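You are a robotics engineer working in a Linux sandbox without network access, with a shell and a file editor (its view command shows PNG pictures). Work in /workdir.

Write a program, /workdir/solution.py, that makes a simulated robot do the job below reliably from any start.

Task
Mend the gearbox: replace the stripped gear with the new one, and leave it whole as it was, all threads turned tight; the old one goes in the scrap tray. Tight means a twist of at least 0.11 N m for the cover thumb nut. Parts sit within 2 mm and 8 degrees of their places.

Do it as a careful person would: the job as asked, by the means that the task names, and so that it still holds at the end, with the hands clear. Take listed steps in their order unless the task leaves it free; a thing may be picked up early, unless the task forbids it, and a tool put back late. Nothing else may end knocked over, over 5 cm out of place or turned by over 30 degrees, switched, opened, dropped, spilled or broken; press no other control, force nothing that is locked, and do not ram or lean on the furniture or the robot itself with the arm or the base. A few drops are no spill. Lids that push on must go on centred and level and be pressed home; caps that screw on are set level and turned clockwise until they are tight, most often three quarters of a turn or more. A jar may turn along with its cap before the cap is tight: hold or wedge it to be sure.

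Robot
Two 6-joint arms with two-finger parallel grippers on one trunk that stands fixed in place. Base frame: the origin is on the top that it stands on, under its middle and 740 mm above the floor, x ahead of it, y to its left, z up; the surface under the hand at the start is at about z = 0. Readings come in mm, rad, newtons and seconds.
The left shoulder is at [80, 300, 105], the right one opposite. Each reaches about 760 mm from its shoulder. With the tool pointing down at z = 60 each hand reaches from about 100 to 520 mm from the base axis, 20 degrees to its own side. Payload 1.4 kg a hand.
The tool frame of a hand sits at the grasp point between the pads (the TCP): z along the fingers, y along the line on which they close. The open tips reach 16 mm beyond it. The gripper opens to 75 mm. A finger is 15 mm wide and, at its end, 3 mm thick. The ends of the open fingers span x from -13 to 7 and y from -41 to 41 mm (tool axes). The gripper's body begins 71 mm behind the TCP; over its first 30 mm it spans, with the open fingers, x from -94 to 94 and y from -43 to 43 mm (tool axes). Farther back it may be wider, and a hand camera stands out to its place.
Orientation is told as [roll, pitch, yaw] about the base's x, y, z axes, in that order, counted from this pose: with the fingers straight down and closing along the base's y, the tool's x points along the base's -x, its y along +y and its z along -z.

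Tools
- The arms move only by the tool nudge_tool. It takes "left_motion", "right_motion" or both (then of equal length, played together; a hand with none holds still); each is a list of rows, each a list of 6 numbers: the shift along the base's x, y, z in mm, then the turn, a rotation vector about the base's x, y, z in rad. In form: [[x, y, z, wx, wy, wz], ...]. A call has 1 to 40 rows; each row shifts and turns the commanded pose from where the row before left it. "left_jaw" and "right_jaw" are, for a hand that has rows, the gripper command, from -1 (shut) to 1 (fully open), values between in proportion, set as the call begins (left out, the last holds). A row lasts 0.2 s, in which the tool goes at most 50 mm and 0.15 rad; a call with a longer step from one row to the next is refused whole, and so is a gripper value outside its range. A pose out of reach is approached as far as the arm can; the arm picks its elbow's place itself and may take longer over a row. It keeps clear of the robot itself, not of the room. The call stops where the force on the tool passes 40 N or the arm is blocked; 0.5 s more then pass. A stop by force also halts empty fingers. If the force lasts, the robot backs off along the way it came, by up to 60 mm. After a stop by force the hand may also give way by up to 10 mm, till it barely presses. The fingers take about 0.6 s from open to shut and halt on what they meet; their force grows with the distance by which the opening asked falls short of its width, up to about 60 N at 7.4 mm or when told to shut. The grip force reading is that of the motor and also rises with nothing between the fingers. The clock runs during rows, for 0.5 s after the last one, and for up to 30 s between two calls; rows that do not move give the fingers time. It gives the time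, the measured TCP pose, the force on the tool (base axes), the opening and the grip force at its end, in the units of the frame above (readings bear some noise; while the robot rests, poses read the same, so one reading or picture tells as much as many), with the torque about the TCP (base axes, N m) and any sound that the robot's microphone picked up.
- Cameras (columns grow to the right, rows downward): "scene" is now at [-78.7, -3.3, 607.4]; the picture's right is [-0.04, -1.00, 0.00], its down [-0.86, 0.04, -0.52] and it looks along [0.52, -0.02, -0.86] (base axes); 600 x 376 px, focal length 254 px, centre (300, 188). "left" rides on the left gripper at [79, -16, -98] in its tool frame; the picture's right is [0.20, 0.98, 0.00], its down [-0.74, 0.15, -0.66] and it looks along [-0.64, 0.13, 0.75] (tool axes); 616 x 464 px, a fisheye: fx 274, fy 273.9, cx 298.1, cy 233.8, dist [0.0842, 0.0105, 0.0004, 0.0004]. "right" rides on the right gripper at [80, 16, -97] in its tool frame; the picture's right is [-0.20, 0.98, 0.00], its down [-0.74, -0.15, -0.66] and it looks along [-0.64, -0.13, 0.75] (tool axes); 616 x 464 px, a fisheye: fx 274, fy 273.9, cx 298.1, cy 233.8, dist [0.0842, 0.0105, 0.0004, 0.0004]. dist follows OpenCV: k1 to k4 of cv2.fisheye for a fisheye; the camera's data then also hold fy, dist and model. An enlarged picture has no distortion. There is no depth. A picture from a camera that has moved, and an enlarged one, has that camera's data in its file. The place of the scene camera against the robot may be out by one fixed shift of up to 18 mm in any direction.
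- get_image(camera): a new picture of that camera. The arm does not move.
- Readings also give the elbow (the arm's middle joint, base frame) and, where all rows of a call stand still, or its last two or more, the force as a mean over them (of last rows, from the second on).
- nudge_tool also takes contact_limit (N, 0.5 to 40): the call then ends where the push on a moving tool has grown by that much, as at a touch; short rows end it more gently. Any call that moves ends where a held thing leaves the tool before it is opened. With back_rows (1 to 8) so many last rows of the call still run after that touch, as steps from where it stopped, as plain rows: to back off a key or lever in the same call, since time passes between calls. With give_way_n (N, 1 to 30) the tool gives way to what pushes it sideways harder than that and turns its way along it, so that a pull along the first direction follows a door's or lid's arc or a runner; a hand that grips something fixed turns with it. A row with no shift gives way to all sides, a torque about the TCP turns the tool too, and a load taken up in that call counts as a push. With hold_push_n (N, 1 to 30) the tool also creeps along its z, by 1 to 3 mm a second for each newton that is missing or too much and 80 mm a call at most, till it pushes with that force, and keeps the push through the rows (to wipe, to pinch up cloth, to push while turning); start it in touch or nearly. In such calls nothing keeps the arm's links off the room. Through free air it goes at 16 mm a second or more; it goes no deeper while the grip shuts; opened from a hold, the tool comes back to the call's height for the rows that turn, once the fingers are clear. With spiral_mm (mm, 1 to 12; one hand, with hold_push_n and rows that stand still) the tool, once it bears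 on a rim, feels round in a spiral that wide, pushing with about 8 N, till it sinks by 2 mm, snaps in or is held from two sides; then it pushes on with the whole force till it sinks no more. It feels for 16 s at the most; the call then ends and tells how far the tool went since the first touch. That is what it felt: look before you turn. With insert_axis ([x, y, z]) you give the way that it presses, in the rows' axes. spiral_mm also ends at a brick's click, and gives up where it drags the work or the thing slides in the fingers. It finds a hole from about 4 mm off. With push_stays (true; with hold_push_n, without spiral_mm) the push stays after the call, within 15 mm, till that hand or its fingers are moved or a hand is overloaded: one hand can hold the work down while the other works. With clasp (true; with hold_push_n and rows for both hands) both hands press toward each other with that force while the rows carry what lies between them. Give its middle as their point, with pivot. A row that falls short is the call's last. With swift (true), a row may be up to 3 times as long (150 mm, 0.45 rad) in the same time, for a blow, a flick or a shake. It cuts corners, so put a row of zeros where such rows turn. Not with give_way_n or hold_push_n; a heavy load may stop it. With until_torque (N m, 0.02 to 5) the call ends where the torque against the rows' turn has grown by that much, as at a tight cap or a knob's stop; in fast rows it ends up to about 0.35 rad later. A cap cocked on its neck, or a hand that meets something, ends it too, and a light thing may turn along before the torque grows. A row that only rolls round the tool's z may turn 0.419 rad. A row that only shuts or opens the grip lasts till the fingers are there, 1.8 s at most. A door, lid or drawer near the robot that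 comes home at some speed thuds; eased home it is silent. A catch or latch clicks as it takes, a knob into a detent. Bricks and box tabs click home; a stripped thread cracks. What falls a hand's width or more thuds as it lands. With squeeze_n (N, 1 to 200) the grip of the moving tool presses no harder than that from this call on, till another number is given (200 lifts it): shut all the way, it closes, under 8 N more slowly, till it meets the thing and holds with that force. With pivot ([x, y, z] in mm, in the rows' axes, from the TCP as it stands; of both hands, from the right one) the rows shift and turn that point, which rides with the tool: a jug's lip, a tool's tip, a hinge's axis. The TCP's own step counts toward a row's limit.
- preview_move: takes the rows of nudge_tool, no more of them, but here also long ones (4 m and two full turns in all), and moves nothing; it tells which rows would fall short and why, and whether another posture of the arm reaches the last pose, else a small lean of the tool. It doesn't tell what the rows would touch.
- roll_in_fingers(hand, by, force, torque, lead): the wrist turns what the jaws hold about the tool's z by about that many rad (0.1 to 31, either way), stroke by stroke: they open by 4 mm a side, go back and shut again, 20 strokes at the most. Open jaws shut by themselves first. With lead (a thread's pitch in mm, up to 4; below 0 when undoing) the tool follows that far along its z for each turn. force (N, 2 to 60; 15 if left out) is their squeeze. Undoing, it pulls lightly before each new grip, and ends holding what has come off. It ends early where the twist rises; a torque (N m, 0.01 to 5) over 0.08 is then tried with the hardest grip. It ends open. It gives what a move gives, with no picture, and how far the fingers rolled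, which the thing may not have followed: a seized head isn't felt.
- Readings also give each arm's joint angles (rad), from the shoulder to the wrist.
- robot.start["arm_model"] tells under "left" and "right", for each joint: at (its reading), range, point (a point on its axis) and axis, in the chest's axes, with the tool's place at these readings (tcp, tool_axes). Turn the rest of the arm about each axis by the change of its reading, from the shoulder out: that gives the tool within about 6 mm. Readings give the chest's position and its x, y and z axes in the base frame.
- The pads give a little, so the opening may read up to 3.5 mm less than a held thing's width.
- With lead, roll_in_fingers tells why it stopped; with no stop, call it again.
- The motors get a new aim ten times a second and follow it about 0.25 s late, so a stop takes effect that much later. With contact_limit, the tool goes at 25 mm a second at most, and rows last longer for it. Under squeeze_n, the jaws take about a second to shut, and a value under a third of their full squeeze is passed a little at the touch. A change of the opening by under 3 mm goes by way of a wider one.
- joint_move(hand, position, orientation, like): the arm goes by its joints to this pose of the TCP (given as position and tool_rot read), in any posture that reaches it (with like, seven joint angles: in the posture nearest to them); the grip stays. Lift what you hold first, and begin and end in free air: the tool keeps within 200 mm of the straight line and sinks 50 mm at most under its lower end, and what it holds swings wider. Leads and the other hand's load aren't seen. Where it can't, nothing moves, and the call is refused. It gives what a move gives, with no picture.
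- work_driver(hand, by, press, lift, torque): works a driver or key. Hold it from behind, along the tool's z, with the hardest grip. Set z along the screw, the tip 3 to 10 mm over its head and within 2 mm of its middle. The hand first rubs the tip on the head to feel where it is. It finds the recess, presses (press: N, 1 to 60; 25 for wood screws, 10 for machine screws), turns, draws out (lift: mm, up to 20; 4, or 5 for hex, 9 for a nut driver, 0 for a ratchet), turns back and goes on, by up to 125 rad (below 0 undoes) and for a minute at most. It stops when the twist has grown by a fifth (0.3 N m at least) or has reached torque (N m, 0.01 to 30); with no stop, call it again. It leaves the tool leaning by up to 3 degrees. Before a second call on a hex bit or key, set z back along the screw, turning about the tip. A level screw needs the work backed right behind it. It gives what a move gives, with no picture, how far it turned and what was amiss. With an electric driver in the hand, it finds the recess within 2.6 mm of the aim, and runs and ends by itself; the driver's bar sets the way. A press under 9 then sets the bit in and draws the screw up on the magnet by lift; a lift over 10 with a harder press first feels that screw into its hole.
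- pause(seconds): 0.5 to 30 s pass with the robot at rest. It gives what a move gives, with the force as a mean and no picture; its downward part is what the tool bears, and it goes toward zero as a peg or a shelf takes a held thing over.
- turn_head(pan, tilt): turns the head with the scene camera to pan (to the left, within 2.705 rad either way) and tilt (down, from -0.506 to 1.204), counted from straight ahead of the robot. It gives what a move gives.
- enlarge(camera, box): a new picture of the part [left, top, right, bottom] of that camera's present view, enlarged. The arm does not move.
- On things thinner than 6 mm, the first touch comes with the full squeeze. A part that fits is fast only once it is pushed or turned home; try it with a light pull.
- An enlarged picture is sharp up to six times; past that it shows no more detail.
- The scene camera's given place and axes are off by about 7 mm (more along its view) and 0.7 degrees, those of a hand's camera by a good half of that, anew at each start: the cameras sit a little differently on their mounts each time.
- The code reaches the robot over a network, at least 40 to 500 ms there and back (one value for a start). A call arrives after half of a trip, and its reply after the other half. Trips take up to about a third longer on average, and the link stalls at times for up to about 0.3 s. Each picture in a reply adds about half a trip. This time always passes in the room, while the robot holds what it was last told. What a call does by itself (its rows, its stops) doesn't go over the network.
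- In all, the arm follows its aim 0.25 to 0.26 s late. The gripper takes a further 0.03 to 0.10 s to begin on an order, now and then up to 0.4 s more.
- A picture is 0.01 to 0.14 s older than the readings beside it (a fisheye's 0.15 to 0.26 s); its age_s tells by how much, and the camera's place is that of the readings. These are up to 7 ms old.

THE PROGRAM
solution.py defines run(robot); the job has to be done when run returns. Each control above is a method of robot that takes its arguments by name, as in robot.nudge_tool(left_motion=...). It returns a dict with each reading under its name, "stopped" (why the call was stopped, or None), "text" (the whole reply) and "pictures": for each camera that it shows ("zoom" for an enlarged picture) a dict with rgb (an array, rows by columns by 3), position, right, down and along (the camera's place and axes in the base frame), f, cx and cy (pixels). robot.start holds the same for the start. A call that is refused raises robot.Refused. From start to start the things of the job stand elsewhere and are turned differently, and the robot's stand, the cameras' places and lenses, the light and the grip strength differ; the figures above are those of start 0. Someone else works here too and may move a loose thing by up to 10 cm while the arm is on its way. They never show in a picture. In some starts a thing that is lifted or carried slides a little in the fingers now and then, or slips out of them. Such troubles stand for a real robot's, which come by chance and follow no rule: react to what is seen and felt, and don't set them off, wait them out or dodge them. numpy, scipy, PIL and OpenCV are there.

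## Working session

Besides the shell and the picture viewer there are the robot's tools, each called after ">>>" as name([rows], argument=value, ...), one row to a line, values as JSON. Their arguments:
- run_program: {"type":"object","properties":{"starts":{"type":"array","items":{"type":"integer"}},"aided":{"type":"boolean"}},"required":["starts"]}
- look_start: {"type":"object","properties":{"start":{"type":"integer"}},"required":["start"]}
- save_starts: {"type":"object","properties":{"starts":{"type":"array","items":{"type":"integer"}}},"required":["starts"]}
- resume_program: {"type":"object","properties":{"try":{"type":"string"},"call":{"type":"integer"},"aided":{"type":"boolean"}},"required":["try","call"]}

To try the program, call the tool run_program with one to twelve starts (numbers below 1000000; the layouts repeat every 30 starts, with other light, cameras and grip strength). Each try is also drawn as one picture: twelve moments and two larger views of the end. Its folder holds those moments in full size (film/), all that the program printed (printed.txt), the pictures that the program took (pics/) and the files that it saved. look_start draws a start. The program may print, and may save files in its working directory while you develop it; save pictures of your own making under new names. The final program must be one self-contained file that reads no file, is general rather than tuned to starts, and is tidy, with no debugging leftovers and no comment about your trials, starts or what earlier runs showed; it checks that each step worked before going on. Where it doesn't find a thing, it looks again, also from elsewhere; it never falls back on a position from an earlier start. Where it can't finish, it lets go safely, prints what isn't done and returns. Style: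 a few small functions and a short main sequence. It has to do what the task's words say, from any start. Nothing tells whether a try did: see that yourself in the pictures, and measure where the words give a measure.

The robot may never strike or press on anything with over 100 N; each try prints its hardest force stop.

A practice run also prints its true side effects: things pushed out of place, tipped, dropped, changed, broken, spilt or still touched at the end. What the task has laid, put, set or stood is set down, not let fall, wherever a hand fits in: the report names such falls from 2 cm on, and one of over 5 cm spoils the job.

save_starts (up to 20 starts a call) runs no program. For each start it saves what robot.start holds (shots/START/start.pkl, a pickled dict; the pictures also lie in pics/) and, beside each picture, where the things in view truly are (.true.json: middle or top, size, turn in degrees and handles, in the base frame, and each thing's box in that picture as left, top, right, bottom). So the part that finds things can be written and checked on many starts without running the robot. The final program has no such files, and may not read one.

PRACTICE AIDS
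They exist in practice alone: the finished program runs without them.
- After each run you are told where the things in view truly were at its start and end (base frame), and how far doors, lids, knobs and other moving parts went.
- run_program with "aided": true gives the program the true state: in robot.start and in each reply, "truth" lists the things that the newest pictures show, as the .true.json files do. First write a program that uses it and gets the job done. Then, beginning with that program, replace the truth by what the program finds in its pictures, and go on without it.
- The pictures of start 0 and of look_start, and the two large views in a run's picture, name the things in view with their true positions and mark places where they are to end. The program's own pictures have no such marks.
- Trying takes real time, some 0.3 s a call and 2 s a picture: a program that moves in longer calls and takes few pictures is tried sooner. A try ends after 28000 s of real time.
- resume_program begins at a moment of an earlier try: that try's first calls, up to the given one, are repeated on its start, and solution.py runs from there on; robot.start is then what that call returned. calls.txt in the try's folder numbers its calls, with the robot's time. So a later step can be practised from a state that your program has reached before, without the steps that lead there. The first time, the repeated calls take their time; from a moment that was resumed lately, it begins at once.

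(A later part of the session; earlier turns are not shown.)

```bash
cd /workdir; ls; ls runs; cat runs/010_start0/notes.txt; ls runs/010_start0/pics | head -50
```

```text
build.sh
exp.py
pics
runs
shots
solution.py
src
start0
tools
view
002_start1
004_start6
005_start0
006_start0
007_start0
008_start1
008_start3
008_start4
008_start7
009_start3
009_start4
010_start0
[2] True
[2] lock 0.8436367012823444
[2]  t 3.5 p [  0.96 -86.18 144.52] rpy [-0.43 -0.14 89.6 ] F [4.3 1.5 0.8] T [ 0.07  0.02 -0.06] gap 75.0 0.2 lead [ 0.01 -1.28  1.05 -0.2   0.45 -0.73]
[4]  settled [-0.17  0.39  0.26  0.15  0.04 -0.01]
[5] look 0.84 [-0.36  1.04  0.06  0.21  0.18  0.45]
[5]  err [-0.53  1.42  0.32  0.37  0.22  0.44]
[6]  settled [-0.02  0.13  0.51  0.21  0.16  0.15]
[7] look 0.82 [-0.07  0.46 -0.25 -0.03 -0.03  0.03]
[7]  err [-0.09  0.58  0.26  0.17  0.13  0.19]
[9] look 0.76 [ 0.7  -1.26 -0.34 -0.43  0.   -0.27]
[11] look 0.82 [-0.09  0.22  0.23  0.31 -0.2   0.3 ]
[13]  settled [ 0.01  0.08 -0.15 -0.01  0.03 -0.08]
[14] look 0.8 [-0.62  0.14 -0.27  0.04  0.28 -0.09]
[14]  err [-0.61  0.22 -0.42  0.03  0.32 -0.17]
[18]  settled [ 0.59 -0.67  0.18 -0.16  0.   -0.11]
[19] look 0.8 [ 0.1   0.03 -0.2   0.04 -0.1   0.14]
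[19]  err [ 0.69 -0.64 -0.02 -0.12 -0.1   0.03]
[19] at t 30.2 p [  1.63 -42.3  103.48] rpy [-0.15 -0.05 20.03] F [-0.3 -0.1 -1.3] T [ 0.02 -0.03  0.08] gap 28.1 0.1 lead [-0.18 -0.5   0.02  0.16  0.34  0.36]
[20] grip t 33.9 p [  0.53 -41.9  103.38] rpy [ 0.14  0.07 19.86] F [ 0.03  0.47 -0.18] T [ 0.1  -0.13  0.1 ] gap 14.2 16.2 lead [-0.16 -0.39 -0.17  0.16  0.64  0.21]
[21] turned t 38.2 p [ -0.91 -40.19 103.06] rpy [  0.49   0.06 139.6 ] F [3.3 2.  1.1] T [-0.06  0.16 -0.04] gap 14.0 15.8 lead [ 0.03 -1.19  0.79 -0.54 -0.16 -1.12]
[22] pulled t 39.8 p [ -0.5  -41.98 103.37] rpy [  0.6   -0.17 139.6 ] F [-0.1  2.5 -4.7] T [-0.05 -0.1  -0.11] gap 14.0 16.5 lead [-0.21 -1.24 -1.04  1.04 -0.32 -0.69]
[23] look 0.67 [-0.17  0.66  0.38 -0.35 -0.4  -0.06]
[23] [('cover thumb nut', [337.0, -66.0, 87.0], -90.0, 0), ('cover thumb nut', [337.0, -150.0, 88.0], 27.0, 0)]
[25] open t 43.9 p [  0.43 -40.82 103.74] rpy [  0.1    0.07 139.88] F [3.31 3.76 1.5 ] T [-0.1   0.01 -0.08] gap 28.0 0.0 lead [-0.33 -0.94  0.7  -0.33 -0.44 -0.54]
[28]  settled [ 0.06  0.14 -0.54 -0.15  0.28 -0.1 ]
[29] look 0.83 [ 0.29 -0.47  0.47  0.29  0.27  0.02]
[29]  err [ 0.35 -0.33 -0.07  0.14  0.56 -0.08]
[29] at t 50.8 p [  1.29 -41.99 104.43] rpy [ 0.32  0.48 19.92] F [3.3 3.1 2.1] T [-0.06  0.05  0.  ] gap 28.0 0.0 lead [-0.5  -1.21  1.15 -0.89 -0.19 -0.44]
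[30] grip t 54.2 p [  1.19 -41.79 104.33] rpy [ 0.55  0.48 19.92] F [3.87 3.18 1.59] T [-0.18  0.04 -0.07] gap 15.2 16.3 lead [-0.43 -1.18  1.09 -0.83  0.03 -0.37]
[31] turned t 58.5 p [ -1.09 -39.65 104.2 ] rpy [  0.23   0.19 140.01] F [4.1 2.3 0.1] T [-0.01  0.14 -0.09] gap 15.2 16.2 lead [-0.1  -0.9   0.47 -0.23 -0.23 -0.83]
[32] pulled t 59.9 p [ -0.8  -41.45 104.5 ] rpy [  0.41  -0.22 140.01] F [-2.6 -1.7 -7.7] T [-0.05 -0.16 -0.03] gap 15.2 16.4 lead [-0.26 -1.02 -1.26  1.21 -0.24 -0.33]
[33] look 0.68 [ 0.03  0.12  0.05 -0.17 -0.36 -0.11]
[33] [('cover thumb nut', [337.0, -66.0, 87.0], -90.0, 0), ('cover thumb nut', [337.0, -150.0, 88.0], 148.0, 0)]
[35] open t 63.9 p [ -0.17 -41.03 104.16] rpy [  0.13   0.17 139.79] F [-0.47  1.11 -0.49] T [-0.06  0.   -0.07] gap 28.0 0.0 lead [-0.43 -0.82  0.64 -0.39 -0.54 -0.73]
[41]  settled [ 1.3   1.87  2.34  0.37 -0.38  0.1 ]
[42] look 0.83 [ 0.71 -1.54  0.2   0.24  0.39 -0.18]
[42]  err [ 2.01  0.32  2.54  0.61  0.01 -0.09]
[45]  settled [ 0.13 -0.34 -0.36  0.05  0.05 -0.09]
[46] look 0.85 [-0.78  0.65  0.19  0.03 -0.02  0.13]
[46]  err [-0.64  0.3  -0.17  0.07  0.03  0.04]
[46] at t 79.4 p [  0.3  -41.35 104.33] rpy [ 0.08  0.   20.04] F [-3.8 -2.  -1.9] T [-0.01  0.01 -0.02] gap 28.0 0.1 lead [-0.17  0.42 -0.43 -0.1   0.36 -0.33]
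[47] grip t 82.8 p [  2.68 -40.97 105.64] rpy [-0.09 -0.28 20.04] F [-2.02 -0.62 -0.38] T [-0.05 -0.02  0.02] gap 14.7 15.8 lead [-0.14  0.16  0.28 -0.27  0.15 -0.3 ]
[48] turned t 87.0 p [ -2.06 -39.39 105.57] rpy [  0.48  -0.17 139.9 ] F [1.4 1.7 0.5] T [ 0.09 -0.1  -0.09] gap 14.7 16.0 lead [-0.09 -1.05  1.   -0.94  0.05 -0.94]
[49] pulled t 88.4 p [ -1.77 -40.49 105.66] rpy [  0.53  -0.17 139.9 ] F [-1.   1.  -4.9] T [-0.03 -0.07 -0.05] gap 14.7 16.3 lead [-0.56 -1.07 -0.94  0.83  0.39 -0.75]
[50] look 0.69 [-0.68  0.64  0.05 -0.22 -0.23  0.16]
[50] [('cover thumb nut', [337.0, -66.0, 87.0], -90.0, 0), ('cover thumb nut', [337.0, -150.0, 88.0], -94.0, 0)]
[52] open t 93.1 p [ -2.84 -39.05 105.41] rpy [  0.38  -0.47 140.07] F [-0.73 -0.17 -0.16] T [-0.04 -0.01 -0.03] gap 28.3 0.1 lead [-0.71 -0.89  1.12 -1.19  0.02 -0.73]
[58]  settled [-0.81 -0.61  0.3  -0.07  0.28 -0.03]
[59] look 0.83 [ 1.09 -0.42  0.3   0.21  0.13 -0.1 ]
[59]  err [ 0.28 -1.04  0.6   0.14  0.42 -0.13]
[63]  settled [-1.71 -0.03  0.39 -0.13  0.32  0.21]
[64] look 0.81 [ 0.5  -1.19 -0.34  0.05  0.03 -0.29]
[64]  err [-1.21 -1.22  0.04 -0.08  0.35 -0.08]
[64] at t 109.5 p [ -0.27 -42.88 104.54] rpy [ 0.04  0.36 19.92] F [4.7 2.2 1.2] T [0.01 0.   0.  ] gap 28.3 0.0 lead [ 0.13 -1.11  0.99 -0.06  0.31 -0.15]
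[65] grip t 113.1 p [ -1.27 -42.66 104.74] rpy [ 0.16  0.47 19.92] F [3.25 1.42 0.14] T [-0.01  0.13  0.01] gap 14.3 16.6 lead [ 0.09 -1.02  0.9  -0.15  0.44 -0.19]
[66] turned t 117.4 p [  1.16 -41.24 105.1 ] rpy [  0.54   0.4  138.98] F [4.1 1.1 1.9] T [ 0.15  0.02 -0.09] gap 14.5 16.2 lead [-0.13 -1.48  1.3  -0.73 -0.51 -1.56]
[67] pulled t 118.9 p [  0.95 -42.24 105.21] rpy [  0.66   0.23 139.21] F [ 2.   0.5 -5.1] T [ 0.   -0.14 -0.08] gap 14.5 16.6 lead [-0.25 -1.48 -0.64  0.92 -0.73 -1.13]
[68] look 0.69 [-0.03 -0.41  0.01 -0.36 -0.4   0.1 ]
[68] [('cover thumb nut', [337.0, -66.0, 87.0], -90.0, 0), ('cover thumb nut', [337.0, -150.0, 88.0], 26.0, 0)]
[70] open t 124.1 p [  1.52 -42.76 105.02] rpy [  0.49   0.93 139.31] F [-0.12  0.07  0.24] T [ 0.   -0.01  0.02] gap 28.4 0.0 lead [-0.45 -1.13  1.05 -0.67 -1.37 -1.23]
[74]  settled [ 0.01  0.04  0.12 -0.02  0.01  0.07]
[75] look 0.82 [-0.59  0.65  0.38  0.38  0.38  0.2 ]
[75]  err [-0.58  0.68  0.51  0.36  0.38  0.28]
[79]  settled [ 0.82  0.58  0.51  0.12 -0.13  0.05]
[80] look 0.86 [-0.06 -0.1  -0.13  0.05 -0.05  0.02]
[80]  err [ 0.76  0.48  0.37  0.17 -0.18  0.07]
[80] at t 138.0 p [  1.7  -41.18 104.87] rpy [ 0.1  -0.22 20.07] F [3.8 1.7 1.3] T [0.01 0.09 0.01] gap 28.4 0.1 lead [-0.27 -0.58  1.01 -0.59  0.32 -0.71]
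[81] grip t 141.4 p [  1.61 -41.38 104.27] rpy [ 0.1  -0.22 20.19] F [1.14 1.02 0.38] T [-0.05  0.02 -0.01] gap 14.8 15.7 lead [-0.27 -0.54  0.83 -0.45  0.32 -0.58]
[82] turned t 145.8 p [ -1.64 -39.41 104.12] rpy [  0.62  -0.15 139.7 ] F [3.  1.7 0.1] T [ 0.11  0.04 -0.1 ] gap 14.8 16.0 lead [-0.07 -1.3   0.95 -0.77  0.01 -1.12]
[83] pulled t 147.2 p [ -1.25 -41.6  104.42] rpy [  0.79  -0.27 139.42] F [-0.4 -0.1 -7.4] T [ 0.03 -0.07 -0.04] gap 14.8 16.1 lead [-0.33 -1.36 -0.88  0.79  0.08 -1.  ]
[84] look 0.69 [-0.22  1.04  0.07 -0.29 -0.26  0.01]
[84] [('cover thumb nut', [337.0, -66.0, 87.0], -90.0, 0), ('cover thumb nut', [337.0, -150.0, 89.0], 146.0, 0)]
[86] open t 151.6 p [ -0.57 -39.66 104.89] rpy [  0.22   0.   139.71] F [2.83 3.78 1.24] T [-0.04  0.04 -0.08] gap 27.9 0.1 lead [-0.61 -1.05  0.87 -0.51 -0.4  -0.99]
[92]  settled [-2.55  0.25  0.35 -0.21  0.51  0.01]
[93] look 0.79 [ 1.69 -1.69  0.67  0.36  0.1  -0.36]
[93]  err [-0.86 -1.44  1.01  0.16  0.62 -0.35]
[97]  settled [ 0.51 -1.16  2.82 -0.16  0.14 -0.46]
[98] look 0.84 [-1.02  1.56 -0.3   0.03  0.01  0.38]
[98]  err [-0.51  0.4   2.52 -0.13  0.15 -0.08]
[98] at t 168.1 p [  0.43 -41.25 108.02] rpy [-0.07  0.18 19.92] F [-1.6 -1.6 -2.5] T [ 0.03 -0.06  0.05] gap 27.9 0.1 lead [-0.04 -0.89  0.46 -0.56  0.45  0.1 ]
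[99] grip t 171.7 p [  0.83 -41.65 108.42] rpy [-0.3   0.07 19.87] F [ 2.02  1.4  -0.26] T [-0.07  0.08  0.05] gap 15.4 16.1 lead [-0.06 -0.85  0.51 -0.57  0.21  0.03]
[100] turned t 176.0 p [ -0.2  -39.86 108.13] rpy [  0.4    0.32 139.61] F [6.  4.2 1.8] T [ 0.03  0.07 -0.11] gap 14.8 17.6 lead [-0.07 -1.18  1.42 -1.05 -0.4  -1.21]
[101] pulled t 177.5 p [  0.09 -41.56 108.54] rpy [  0.52  -0.02 139.56] F [-1.5  0.4 -5.7] T [-0.05 -0.12 -0.06] gap 14.8 18.1 lead [-0.28 -1.24 -0.34  0.46 -0.45 -0.81]
[102] look 0.69 [-0.39 -0.05  0.31 -0.4  -0.29 -0.  ]
[102] [('cover thumb nut', [337.0, -66.0, 87.0], -90.0, 0), ('cover thumb nut', [337.0, -150.0, 89.0], -96.0, 0)]
[104] open t 181.7 p [  0.02 -39.9  106.24] rpy [  0.24   0.06 139.73] F [1.47 2.69 1.11] T [-0.05 -0.01 -0.06] gap 27.8 0.1 lead [-0.53 -1.1   1.23 -0.82 -0.46 -0.9 ]
000_left.json
000_left.png
000_right.json
000_right.png
000_scene.json
000_scene.png
002_zoom.json
002_zoom.png
006_zoom.json
006_zoom.png
008_zoom.json
008_zoom.png
011_zoom.json
011_zoom.png
013_zoom.json
013_zoom.png
017_zoom.json
017_zoom.png
023_zoom.json
023_zoom.png
028_zoom.json
028_zoom.png
036_zoom.json
036_zoom.png
041_zoom.json
041_zoom.png
052_zoom.json
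052_zoom.png
057_zoom.json
057_zoom.png
063_zoom.json
063_zoom.png
074_zoom.json
074_zoom.png
080_zoom.json
080_zoom.png
085_zoom.json
085_zoom.png
094_zoom.json
094_zoom.png
099_zoom.json
099_zoom.png
105_zoom.json
105_zoom.png
115_zoom.json
115_zoom.png
121_zoom.json
121_zoom.png
126_zoom.json
126_zoom.png
```

```bash
cd /workdir; cat src/10_geometry.py src/20_vision.py
```

```text
import cv2
import numpy as np
from scipy.optimize import least_squares
from scipy.spatial.transform import Rotation

# ---------------------------------------------------------------- poses (4 x 4, mm and rad)

X, Y, Z = np.eye(3)
DOWN = np.diag([-1.0, 1.0, -1.0])
LEVER = 100.0                                   # mm that weigh as much as one rad


def pose(position=(0, 0, 0), axes=np.eye(3)):
    T = np.eye(4)
    T[:3, :3], T[:3, 3] = axes, position
    return T


def turn(vector):
    return cv2.Rodrigues(np.array(vector, float))[0]


def twist(six):
    return pose(six[:3], turn(six[3:]))


def inverse(T):
    return pose(-T[:3, :3].T @ T[:3, 3], T[:3, :3].T)


def carry(T, points):
    return np.asarray(points, float) @ T[:3, :3].T + T[:3, 3]


def step_between(A, B):
    """Shift and rotation vector, in the outer frame, that take pose A to pose B."""
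    return np.r_[B[:3, 3] - A[:3, 3], Rotation.from_matrix(B[:3, :3] @ A[:3, :3].T).as_rotvec()]


def stepped(T, six):
    return pose(T[:3, 3] + six[:3], turn(six[3:]) @ T[:3, :3])


def unit(v):
    v = np.asarray(v, float)
    return v / np.maximum(np.linalg.norm(v, axis=-1, keepdims=True), 1e-9)


def length(v):
    return np.linalg.norm(v, axis=-1)


def yaw_of(T):
    return np.arctan2(-T[0, 1], T[1, 1])


def tilt_of(T):
    return np.arccos(np.clip(T[2, 2], -1, 1))


def wrapped(angle, period=2 * np.pi):
    return (angle + period / 2) % period - period / 2


# ---------------------------------------------------------------- pictures and edge fitting

# Mixes of red, green and blue that rise from the inside of an outline to its outside.
DARK, BRIGHT = np.full(3, 1 / 3), np.full(3, -1 / 3)
NOT_GREEN, BRASS, BLUE = np.array([-1.0, 1, 0]), np.array([-0.7, 0, 0.7]), np.array([1.0, 0, -1])


class Picture:
    """A camera's picture; `read` is the camera's pose as the robot reads it."""

    def __init__(self, data):
        self.rgb = np.asarray(data["rgb"], np.float32)
        axes = Rotation.from_matrix(np.column_stack([data["right"], data["down"], data["along"]]))
        self.read = pose(data["position"], axes.as_matrix())
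        self.focal = np.array([data["f"], data.get("fy", data["f"])])
        self.centre = np.array([data["cx"], data["cy"]]) - 0.5
        self.dist = data["dist"] if data.get("model") == "fisheye" else None
        self.size = np.array(self.rgb.shape[1::-1])

    def bent(self, angle):
        return angle * np.polyval([*self.dist[::-1], 1], angle ** 2)

    def pixel(self, q):
        """Pixels of points given in the camera's frame."""
        q = np.asarray(q, float)
        if self.dist is None:
            return q[..., :2] / np.maximum(q[..., 2:], 1e-3) * self.focal + self.centre
        angle = np.arctan2(length(q[..., :2]), q[..., 2])
        return unit(q[..., :2]) * self.bent(angle)[..., None] * self.focal + self.centre

    def ray(self, pixel):
        """Unit rays, in the camera's frame, through pixels."""
        flat = (np.asarray(pixel, float) - self.centre) / self.focal
        angle = np.arctan(length(flat))
        if self.dist is not None:
            angles = np.linspace(0, 1.8, 400)
            angle = np.interp(length(flat), self.bent(angles), angles)
        return np.concatenate([unit(flat) * np.sin(angle)[..., None], np.cos(angle)[..., None]], -1)

    def holds(self, pixel, margin=2):
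        return np.all((pixel >= margin) & (pixel < self.size - 1 - margin), -1)

    def sample(self, pixel, image=None):
        """Interpolated values at pixels."""
        image = self.rgb if image is None else image
        flat = np.asarray(pixel, np.float32).reshape(-1, 2)
        grid = np.resize(flat, (len(flat) // 1024 + 1, 1024, 2))
        values = cv2.remap(image, grid, None, cv2.INTER_LINEAR, borderMode=cv2.BORDER_REPLICATE)
        return values.reshape(-1, *image.shape[2:])[:len(flat)].reshape(*np.shape(pixel)[:-1], *image.shape[2:])


def edges(points, tangents, outward, mix):
    """Edge samples as rows: point, tangent, outward direction, colour mix."""
    return np.hstack(np.broadcast_arrays(points, tangents, outward, mix)).astype(float)


def line(a, b, outward, mix, spacing=2.5):
    a, b = np.asarray(a, float), np.asarray(b, float)
    count = max(2, int(length(b - a) / spacing))
    share = (np.arange(count)[:, None] + 0.5) / count
    return edges(a + share * (b - a), unit(b - a), outward, mix)


def circle(centre, radius, mix, count=24):
    angle = np.arange(count) * 2 * np.pi / count
    radial = np.column_stack([np.cos(angle), np.sin(angle), 0 * angle])
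    return edges(np.add(centre, radius * radial), np.cross(Z, radial), radial, mix)


def rectangle(half_x, half_y, z, mix, spacing=2.5):
    sides = []
    for s in (-1, 1):
        sides.append(line((s * half_x, 1.5 - half_y, z), (s * half_x, half_y - 1.5, z), s * X, mix, spacing))
        sides.append(line((1.5 - half_x, s * half_y, z), (half_x - 1.5, s * half_y, z), s * Y, mix, spacing))
    return np.vstack(sides)


def box_contour(half_x, half_y, low, high, eye, mix):
    """The upper and upright edges that bound a box as seen from `eye`."""
    top = rectangle(half_x, half_y, high, mix)
    parts = [top[np.sum((eye - top[:, :3]) * top[:, 6:9], 1) < 0]]
    for sx in (-1, 1):
        for sy in (-1, 1):
            if (sx * eye[0] > half_x) != (sy * eye[1] > half_y):
                x, y = sx * half_x, sy * half_y
                parts.append(line((x, y, low + 1), (x, y, high - 1), unit((sx, sy, 0)), mix))
    return np.vstack(parts)


def flanks(centre, radius, low, high, eye, mix, spacing=1.5):
    """The two lines that bound an upright cylinder as seen from `eye`."""
    side = unit(np.cross(Z, np.r_[eye[:2] - centre[:2], 0] + 1e-6))
    feet = [np.r_[centre[:2], 0] + s * radius * side for s in (-1, 1)]
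    return np.vstack([line(f + low * Z, f + high * Z, s * side, mix, spacing) for f, s in zip(feet, (-1, 1))])


def behind_box(points, eye, low, high):
    """Which points an axis-aligned box hides from `eye`."""
    way = eye - points + 1e-9
    near, far = np.sort([(low - points) / way, (high - points) / way], 0)
    enter, leave = np.maximum(near.max(1), 0), np.minimum(far.min(1), 1)
    return (leave - enter) * length(way) > 0.6


def find_edges(picture, T, rows, reach):
    """Search across each edge sample. Returns pixels, normals, offsets to the best edge, strengths."""
    at = picture.pixel(carry(T, rows[:, :3]))
    along = unit(picture.pixel(carry(T, rows[:, :3] + 0.1 * rows[:, 3:6])) - at)
    out = picture.pixel(carry(T, rows[:, :3] + 0.1 * rows[:, 6:9])) - at
    normal = along[:, ::-1] * (1, -1)
    normal *= np.where(np.sum(normal * out, 1) < 0, -1, 1)[:, None]
    steps = np.arange(-reach - 1, reach + 1.1, 0.5)
    grid = at[:, None] + steps[:, None] * normal[:, None]
    colour = sum(picture.sample(grid + k * along[:, None]) for k in (-1, 0, 1)) / 3
    profile = np.einsum("nsc,nc->ns", colour, rows[:, 9:])
    rise = profile[:, 4:] - profile[:, :-4]
    offsets = steps[2:-2]
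    peak = (rise[:, 1:-1] >= rise[:, :-2]) & (rise[:, 1:-1] > rise[:, 2:])
    merit = np.where(peak, np.sqrt(np.maximum(rise[:, 1:-1], 0)) * np.exp(-0.5 * (offsets[1:-1] / reach) ** 2), 0)
    index, best = np.arange(len(rows)), merit.argmax(1) + 1
    before, here, after = (rise[index, best + k] for k in (-1, 0, 1))
    fine = np.clip(0.25 * (before - after) / np.minimum(before - 2 * here + after, -1e-6), -0.25, 0.25)
    return at, normal, offsets[best] + fine, np.where(merit.max(1) > 0, here, 0)


def fit_outline(picture, T, outline, spread, reaches=(6, 4, 2.5, 2, 1.5), hidden=None):
    """Refine the pose T of a thing in the camera's frame, so that its outline lies on the picture's edges.

    `outline(eye)` gives the edge samples; `spread` is how far T may be off, in the thing's own axes;
    `hidden` masks pixels that show something else. Returns the pose and the share of matched samples.
    """
    spread, total, share = np.asarray(spread, float), np.zeros(6), 0.0
    for reach in reaches:
        rows = outline(inverse(T)[:3, 3])
        at = picture.pixel(carry(T, rows[:, :3]))
        seen = picture.holds(at, 3)
        if hidden is not None:
            seen &= picture.sample(at, hidden) == 0
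        rows = rows[seen]
        if len(rows) < 8:
            return T, 0.0
        at, normal, offset, strength = find_edges(picture, T, rows, reach)
        slopes = np.column_stack([np.sum((picture.pixel(carry(T @ twist(1e-4 * e), rows[:, :3])) - at) * normal, 1)
                                  for e in np.eye(6)]) / 1e-4 * spread
        trust, change = np.clip((strength - 4) / 12, 0, 1), np.zeros(6)
        for width in (reach, 0.5 * reach, 0.35 * reach, 0.35 * reach):
            weight = trust / (1 + ((offset - slopes @ change) / width) ** 2) ** 2 / (0.5 * reach) ** 2
            change = np.linalg.solve(slopes.T * weight @ slopes + np.eye(6), slopes.T * weight @ offset - total)
        total += change
        T = T @ twist(change * spread)
        share = np.mean(trust * (np.abs(offset - slopes @ change) < 1.0))
    return T, share
```

```bash
cd /workdir; cat src/30_models.py src/40_arm.py src/50_sight.py
```

```text
# ---------------------------------------------------------------- shapes
# The gearbox's frame: origin on the bench under the cover's middle, y along the row of gears, z up.

STUDS = np.array([[0, -42.0, 0], [0, 42.0, 0]])
OUTPUT_PIN = np.array([0, -20.0, 0])
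COVER_HALF, COVER_TOP, DECK = (19.0, 49.0), 80.5, 47.0
NUT_RADIUS, NUT_HEIGHT = 8.0, 14.0
TIP = 16.5                                      # how far the fingertips reach beyond the TCP


def finger_outline(gap):
    """Both fingers' contours in the tool's frame, seen with the jaws wide apart."""
    def finger(s):
        def at(x, thickness, z):
            return x, s * (gap / 2 + thickness), z
        return np.vstack([line(at(6.5, 0.5, 16), at(6.5, 2, 16), Z, DARK, 0.4),
                          line(at(6.5, 2.4, 14.5), at(6.5, 6.85, -9), s * Y, DARK, 1.5),
                          line(at(6.5, 7.8, -12.5), at(6.5, 15.2, -30), s * Y, DARK, 1.5),
                          line(at(4, 0, 16.8), at(-3.5, 0, 16.7), Z, DARK, 1.5),
                          line(at(-6.1, 0, 15), at(-20.7, 0, -2), -X, DARK, 1.5)])
    return np.vstack([finger(-1), finger(1)])


def finger_mask(picture, tool, gap):
    """The pixels that the fingers and the gripper's body may cover; `tool` is given in the camera's frame."""
    mask = np.zeros(picture.rgb.shape[:2], np.uint8)
    lower = [(7.5, -1, 17.5), (7.5, 3, 17.5), (-5.5, -1, 17.5), (-5.5, 3, 17.5), (7.5, 8, -11), (7.5, -1, -11), (-30, -1, -11)]
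    upper = lower[4:] + [(7.5, 30, -58), (7.5, -1, -58), (-68, -1, -58)]
    hulls = [(np.array(part) + (0, gap / 2, 0)) * (1, s, 1) for s in (-1, 1) for part in (lower, upper)]
    hulls.append(np.array([(x, y, z) for x in (-90, 9) for y in (-70, 0, 70) for z in (-56, -75)]))
    for corners in hulls:
        pixels = picture.pixel(carry(tool, corners)).clip(-5000, 5000).astype(np.int32)
        cv2.fillConvexPoly(mask, cv2.convexHull(pixels), 1)
    return mask


def gearbox_outline(eye, covered=True):
    """The edges of the gearbox that can be seen from `eye`."""
    top = COVER_TOP if covered else DECK
    parts = [rectangle(34.85, 74.8, 4.9, NOT_GREEN), rectangle(18.05, 64.05, 26.8, DARK),
             box_contour(*COVER_HALF, 39, top, eye, DARK), rectangle(*COVER_HALF, 38.5, BLUE)]
    if covered:
        parts.append(circle(OUTPUT_PIN + COVER_TOP * Z, 9, BRIGHT))
    for sx in (-1, 1):
        for sy in (-1, 1):
            parts += [circle((27 * sx, 68 * sy, 8), 1.37, DARK, 8), circle((10 * sx, 58 * sy, 30), 1.03, DARK, 8),
                      circle((10 * sx, 58 * sy, 30), 2.39, BRIGHT, 8)]
    rows = np.vstack(parts)
    blocks = [((-19, -49, 5), (19, 49, top - 0.1)), ((-17.5, -63.5, 5), (17.5, 63.5, 26.5))]
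    if covered:
        blocks += [(stud + (-8, -8, COVER_TOP), stud + (8, 8, COVER_TOP + NUT_HEIGHT)) for stud in STUDS]
    hidden = np.any([behind_box(rows[:, :3], eye, np.array(low), np.array(high)) for low, high in blocks], 0)
    return rows[~hidden]


# ---------------------------------------------------------------- the arm

JOINTS = [0, 1, 3, 4, 5, 6]
STICK = np.radians([0.33, 0.55, 0.45, 0.38, 0.35, 0.42])    # how far each joint trails its command
WEIGHT = np.r_[1, 1, 1, LEVER, LEVER, LEVER]
WIDE_VIEW = [150, 20, 450, 290]


class Trouble(Exception):
    """A step could not be done."""


class Arm:
    """One arm, moved by true poses of its tool in the gearbox's frame.

    The readings are off by centimetres and degrees, so the arm learns its joints' offsets and the
    gearbox's place from pictures of the gearbox, and its camera's place from its own fingertips.
    """

    def __init__(self, robot, hand):
        self.robot, self.hand = robot, hand
        model, chest = robot.start["arm_model"][hand], np.array(robot.start["chest position"])
        self.zero = np.array(model["at"])[JOINTS]
        self.limits = np.array(model["range"])[JOINTS]
        self.points = np.array(model["point"])[JOINTS] + chest
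        self.axes = unit(np.array(model["axis"])[JOINTS])
        self.home = pose(model["tcp"] + chest, Rotation.from_matrix(np.array(model["tool_axes"]).T).as_matrix())
        self.q, self.lead = self.zero, np.zeros(6)
        self.take(robot.start)
        self.camera = inverse(self.read) @ Picture(robot.start["pictures"][hand]).read
        self.bench, self.offsets, self.rest, self.sightings = np.eye(4), np.zeros(6), np.zeros(6), []
        self.first_bench = self.bench

    def chain(self, q):
        """The tool's pose in the base frame at joint angles q, and its Jacobian."""
        T, axes, points = np.eye(4), [], []
        for axis, point, angle in zip(self.axes, self.points, q - self.zero):
            axes.append(T[:3, :3] @ axis)
            points.append(carry(T, point))
            R = turn(axis * angle)
            T = T @ pose(point - R @ point, R)
        T = T @ self.home
        return T, np.hstack([np.cross(axes, T[:3, 3] - points), axes]).T

    def angles(self, T, q):
        """The joint angles near q that put the tool at T (base frame), and how far they miss it."""
        for _ in range(60):
            here, jacobian = self.chain(q)
            miss, jacobian = step_between(here, T) * WEIGHT, jacobian * WEIGHT[:, None]
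            if length(miss) < 0.005:
                break
            change = np.linalg.solve(jacobian.T @ jacobian + 10 * np.eye(6), jacobian.T @ miss)
            q = q + change * min(1, 0.4 / np.abs(change).max())
        return q, length(miss)

    def take(self, reply):
        self.reply = reply
        reading = {key: reply[f"{self.hand}_{key}"] for key in ("position", "tool_rot", "joint angles")}
        self.read = pose(reading["position"], Rotation.from_euler("xyz", reading["tool_rot"]).as_matrix() @ DOWN)
        self.q = self.angles(self.read, np.array(reading["joint angles"])[JOINTS])[0]
        self.gap = reply[f"{self.hand}_finger_gap"]
        self.force = np.array(reply.get(f"{self.hand}_mean force", reply[f"{self.hand}_force"]))
        self.torque = np.array(reply[f"{self.hand}_torque"])

    @property
    def tool(self):
        return inverse(self.bench) @ self.chain(self.q + self.offsets + self.rest)[0]

    def aim(self, T):
        """The joint readings at which the tool truly is at T."""
        slip = self.offsets + self.rest
        return self.angles(self.bench @ T, self.q + slip)[0] - slip

    def margin(self, T):
        """How far (rad) the joints stay from their ends at T; below zero it is out of reach."""
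        slip = self.offsets + self.rest
        q, miss = self.angles(self.bench @ T, self.zero)
        q = q - slip
        return -1.0 if miss > 0.5 else min((q - self.limits[:, 0]).min(), (self.limits[:, 1] - q).min())

    def sighted(self, tool):
        """Learn from a picture that the tool is at this pose now."""
        self.sightings = [s for s in self.sightings if length(s[0] - self.q) > 0.12][-24:] + [(self.q, tool)]

        def misfit(x):
            bench = self.first_bench @ twist(x[:6])
            misses = [step_between(bench @ T, self.chain(q + x[6:])[0]) / np.repeat([1.0, 0.004], 3) for q, T in self.sightings]
            return np.concatenate(misses + [x / np.r_[25, 25, 4, 0.02, 0.02, 0.1, np.full(6, 0.035)]])

        start = np.r_[np.zeros(6), self.offsets]
        x = least_squares(misfit, start, x_scale=np.r_[WEIGHT[::-1], np.ones(6)], method="lm", max_nfev=40).x
        self.bench, self.offsets = self.first_bench @ twist(x[:6]), x[6:]
        self.rest = self.angles(self.bench @ tool, self.q + self.offsets)[0] - self.q - self.offsets

    def command(self, way, lead, jaw=None, squeeze=None, pace=30.0, rest=1, **options):
        """Move through the joint readings in `way`, with the command ahead of them by `lead`."""
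        poses = [self.chain(self.q + self.lead)[0]] + [self.chain(q + lead)[0] for q in way]
        rows = []
        for A, B in zip(poses, poses[1:]):
            step = step_between(A, B)
            count = int(max(length(step[:3]) / pace, length(step[3:]) / 0.14)) + 1
            rows += [step / count] * count
        rows += [np.zeros(6)] * rest
        if jaw is not None:
            options[f"{self.hand}_jaw"] = float(np.clip(jaw / 37.5 - 1, -1, 1))
        if squeeze is not None:
            options["squeeze_n"] = float(squeeze)
        for first in range(0, len(rows), 40):
            self.take(self.robot.nudge_tool(**{f"{self.hand}_motion": np.array(rows[first:first + 40]).tolist()}, **options))
            if self.reply["stopped"]:
                break
        self.lead = np.zeros(6) if self.reply["stopped"] else way[-1] + lead - self.q

    def move(self, *targets, **options):
        """Go through the targets along straight lines, allowing for the joints' friction."""
        way = [self.q] + [self.aim(T) for T in targets]
        needed = way[-1] - way[-2]
        sense = np.sign(needed) * (np.abs(needed) > 0.0006)
        self.command(way if len(way) == 2 else way[1:], sense * STICK, **options)

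    def settle(self, target, within=0.5, tries=4):
        """Creep to the target by the readings; each joint that sticks is pressed a little harder."""
        for _ in range(tries):
            if length(step_between(self.tool, target) * WEIGHT * (1, 1, 0.6, 0.6, 0.6, 0.3)) < within:
                return
            needed = self.aim(target) - self.q
            sense = np.sign(needed) * (np.abs(needed) > 0.0005)
            lead = sense * np.clip(sense * self.lead, 0.8 * STICK, 2.2 * STICK)
            self.command([self.q + needed], np.where(sense == 0, 0.5 * self.lead, lead))

    def jaws(self, opening, squeeze=None, rest=4):
        self.command([self.q], self.lead, jaw=opening, squeeze=squeeze, rest=rest)

    def picture(self, box=None):
        """A picture from the hand's camera, enlarged to `box` if one is given."""
        if box is None:
            return Picture(self.robot.get_image(camera=self.hand)["pictures"][self.hand])
        return Picture(self.robot.enlarge(camera=self.hand, box=[int(v) for v in box])["pictures"]["zoom"])

    def calibrate(self, picture):
        """Find the camera's place on the hand from the open fingers."""
        rows, reaches = finger_outline(self.gap), np.array([4, 3, 2, 1.2, 0.8, 0.6, 0.5]) * picture.focal[0] / 130
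        fits = [fit_outline(picture, inverse(self.camera) @ pose((x, y, 0)), lambda eye: rows, [4] * 3 + [0.004] * 3, reaches)
                for x in (-5, 0, 5) for y in (-4, 4)]
        tool, share = max(fits, key=lambda fit: fit[1])
        if share > 0.65:
            self.camera = inverse(tool)
        return share > 0.65


def upright(point, yaw, along=(0, 0, 0), lean=0.0):
    """The tool's pose, fingers down, that puts the tool's point `along` at `point`."""
    axes = turn(yaw * Z) @ turn(-lean * Y) @ DOWN
    return pose(np.asarray(point, float) - axes @ along, axes)


def raised(T, height):
    return pose(T[:3, 3] + height * Z, T[:3, :3])


# ---------------------------------------------------------------- finding things


def blobs(mask, least):
    """Centres and areas of the patches of a mask."""
    count, _, stats, centres = cv2.connectedComponentsWithStats(mask.astype(np.uint8))
    return [(centres[i], stats[i, cv2.CC_STAT_AREA]) for i in range(1, count) if stats[i, cv2.CC_STAT_AREA] >= least]


def brass_mask(picture):
    r, g, b = cv2.GaussianBlur(picture.rgb, (0, 0), 0.7).transpose(2, 0, 1) + 1
    return (b < 0.58 * g) & (g > 0.55 * r) & (g < 1.1 * r) & (r > 35)


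def on_level(picture, camera, pixel, height):
    """Where the rays through pixels meet the level plane at this height."""
    rays = picture.ray(pixel) @ camera[:3, :3].T
    return camera[:3, 3] + rays * ((height - camera[2, 3]) / np.minimum(rays[..., 2:], -0.02))


def find_gearbox(picture, camera, hidden=None):
    """Find the closed gearbox by its two nuts. Returns its pose in the camera's frame and the fit's quality."""
    best, spots = (None, 0.0), [on_level(picture, camera, centre, 90) for centre, _ in blobs(brass_mask(picture), 12)]
    for a in spots:
        for b in spots:
            span = b - a
            if not 60 < length(span) < 115 or span[1] < 0.7 * length(span):
                continue
            middle = camera[:3, 3] + ((a + b) / 2 - camera[:3, 3]) * 84 / length(span)
            between = picture.pixel(carry(inverse(camera), a + np.outer([0.5, 0.6, 0.7], span) - 8 * Z))
            if picture.sample(between).mean() > 120:
                continue
            for tilt in [(x, y, 0) for x in (-0.07, 0, 0.07) for y in (-0.07, 0, 0.07)]:
                T = inverse(camera) @ pose(middle, turn(Z * np.arctan2(-span[0], span[1])) @ turn(tilt)) @ pose(-91 * Z)
                fit = fit_outline(picture, T, gearbox_outline, [9, 9, 6, 0.08, 0.08, 0.05], (14, 10, 6, 4, 2.5, 2, 1.5), hidden)
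                best = max(best, fit, key=lambda f: f[1])
    return best
```

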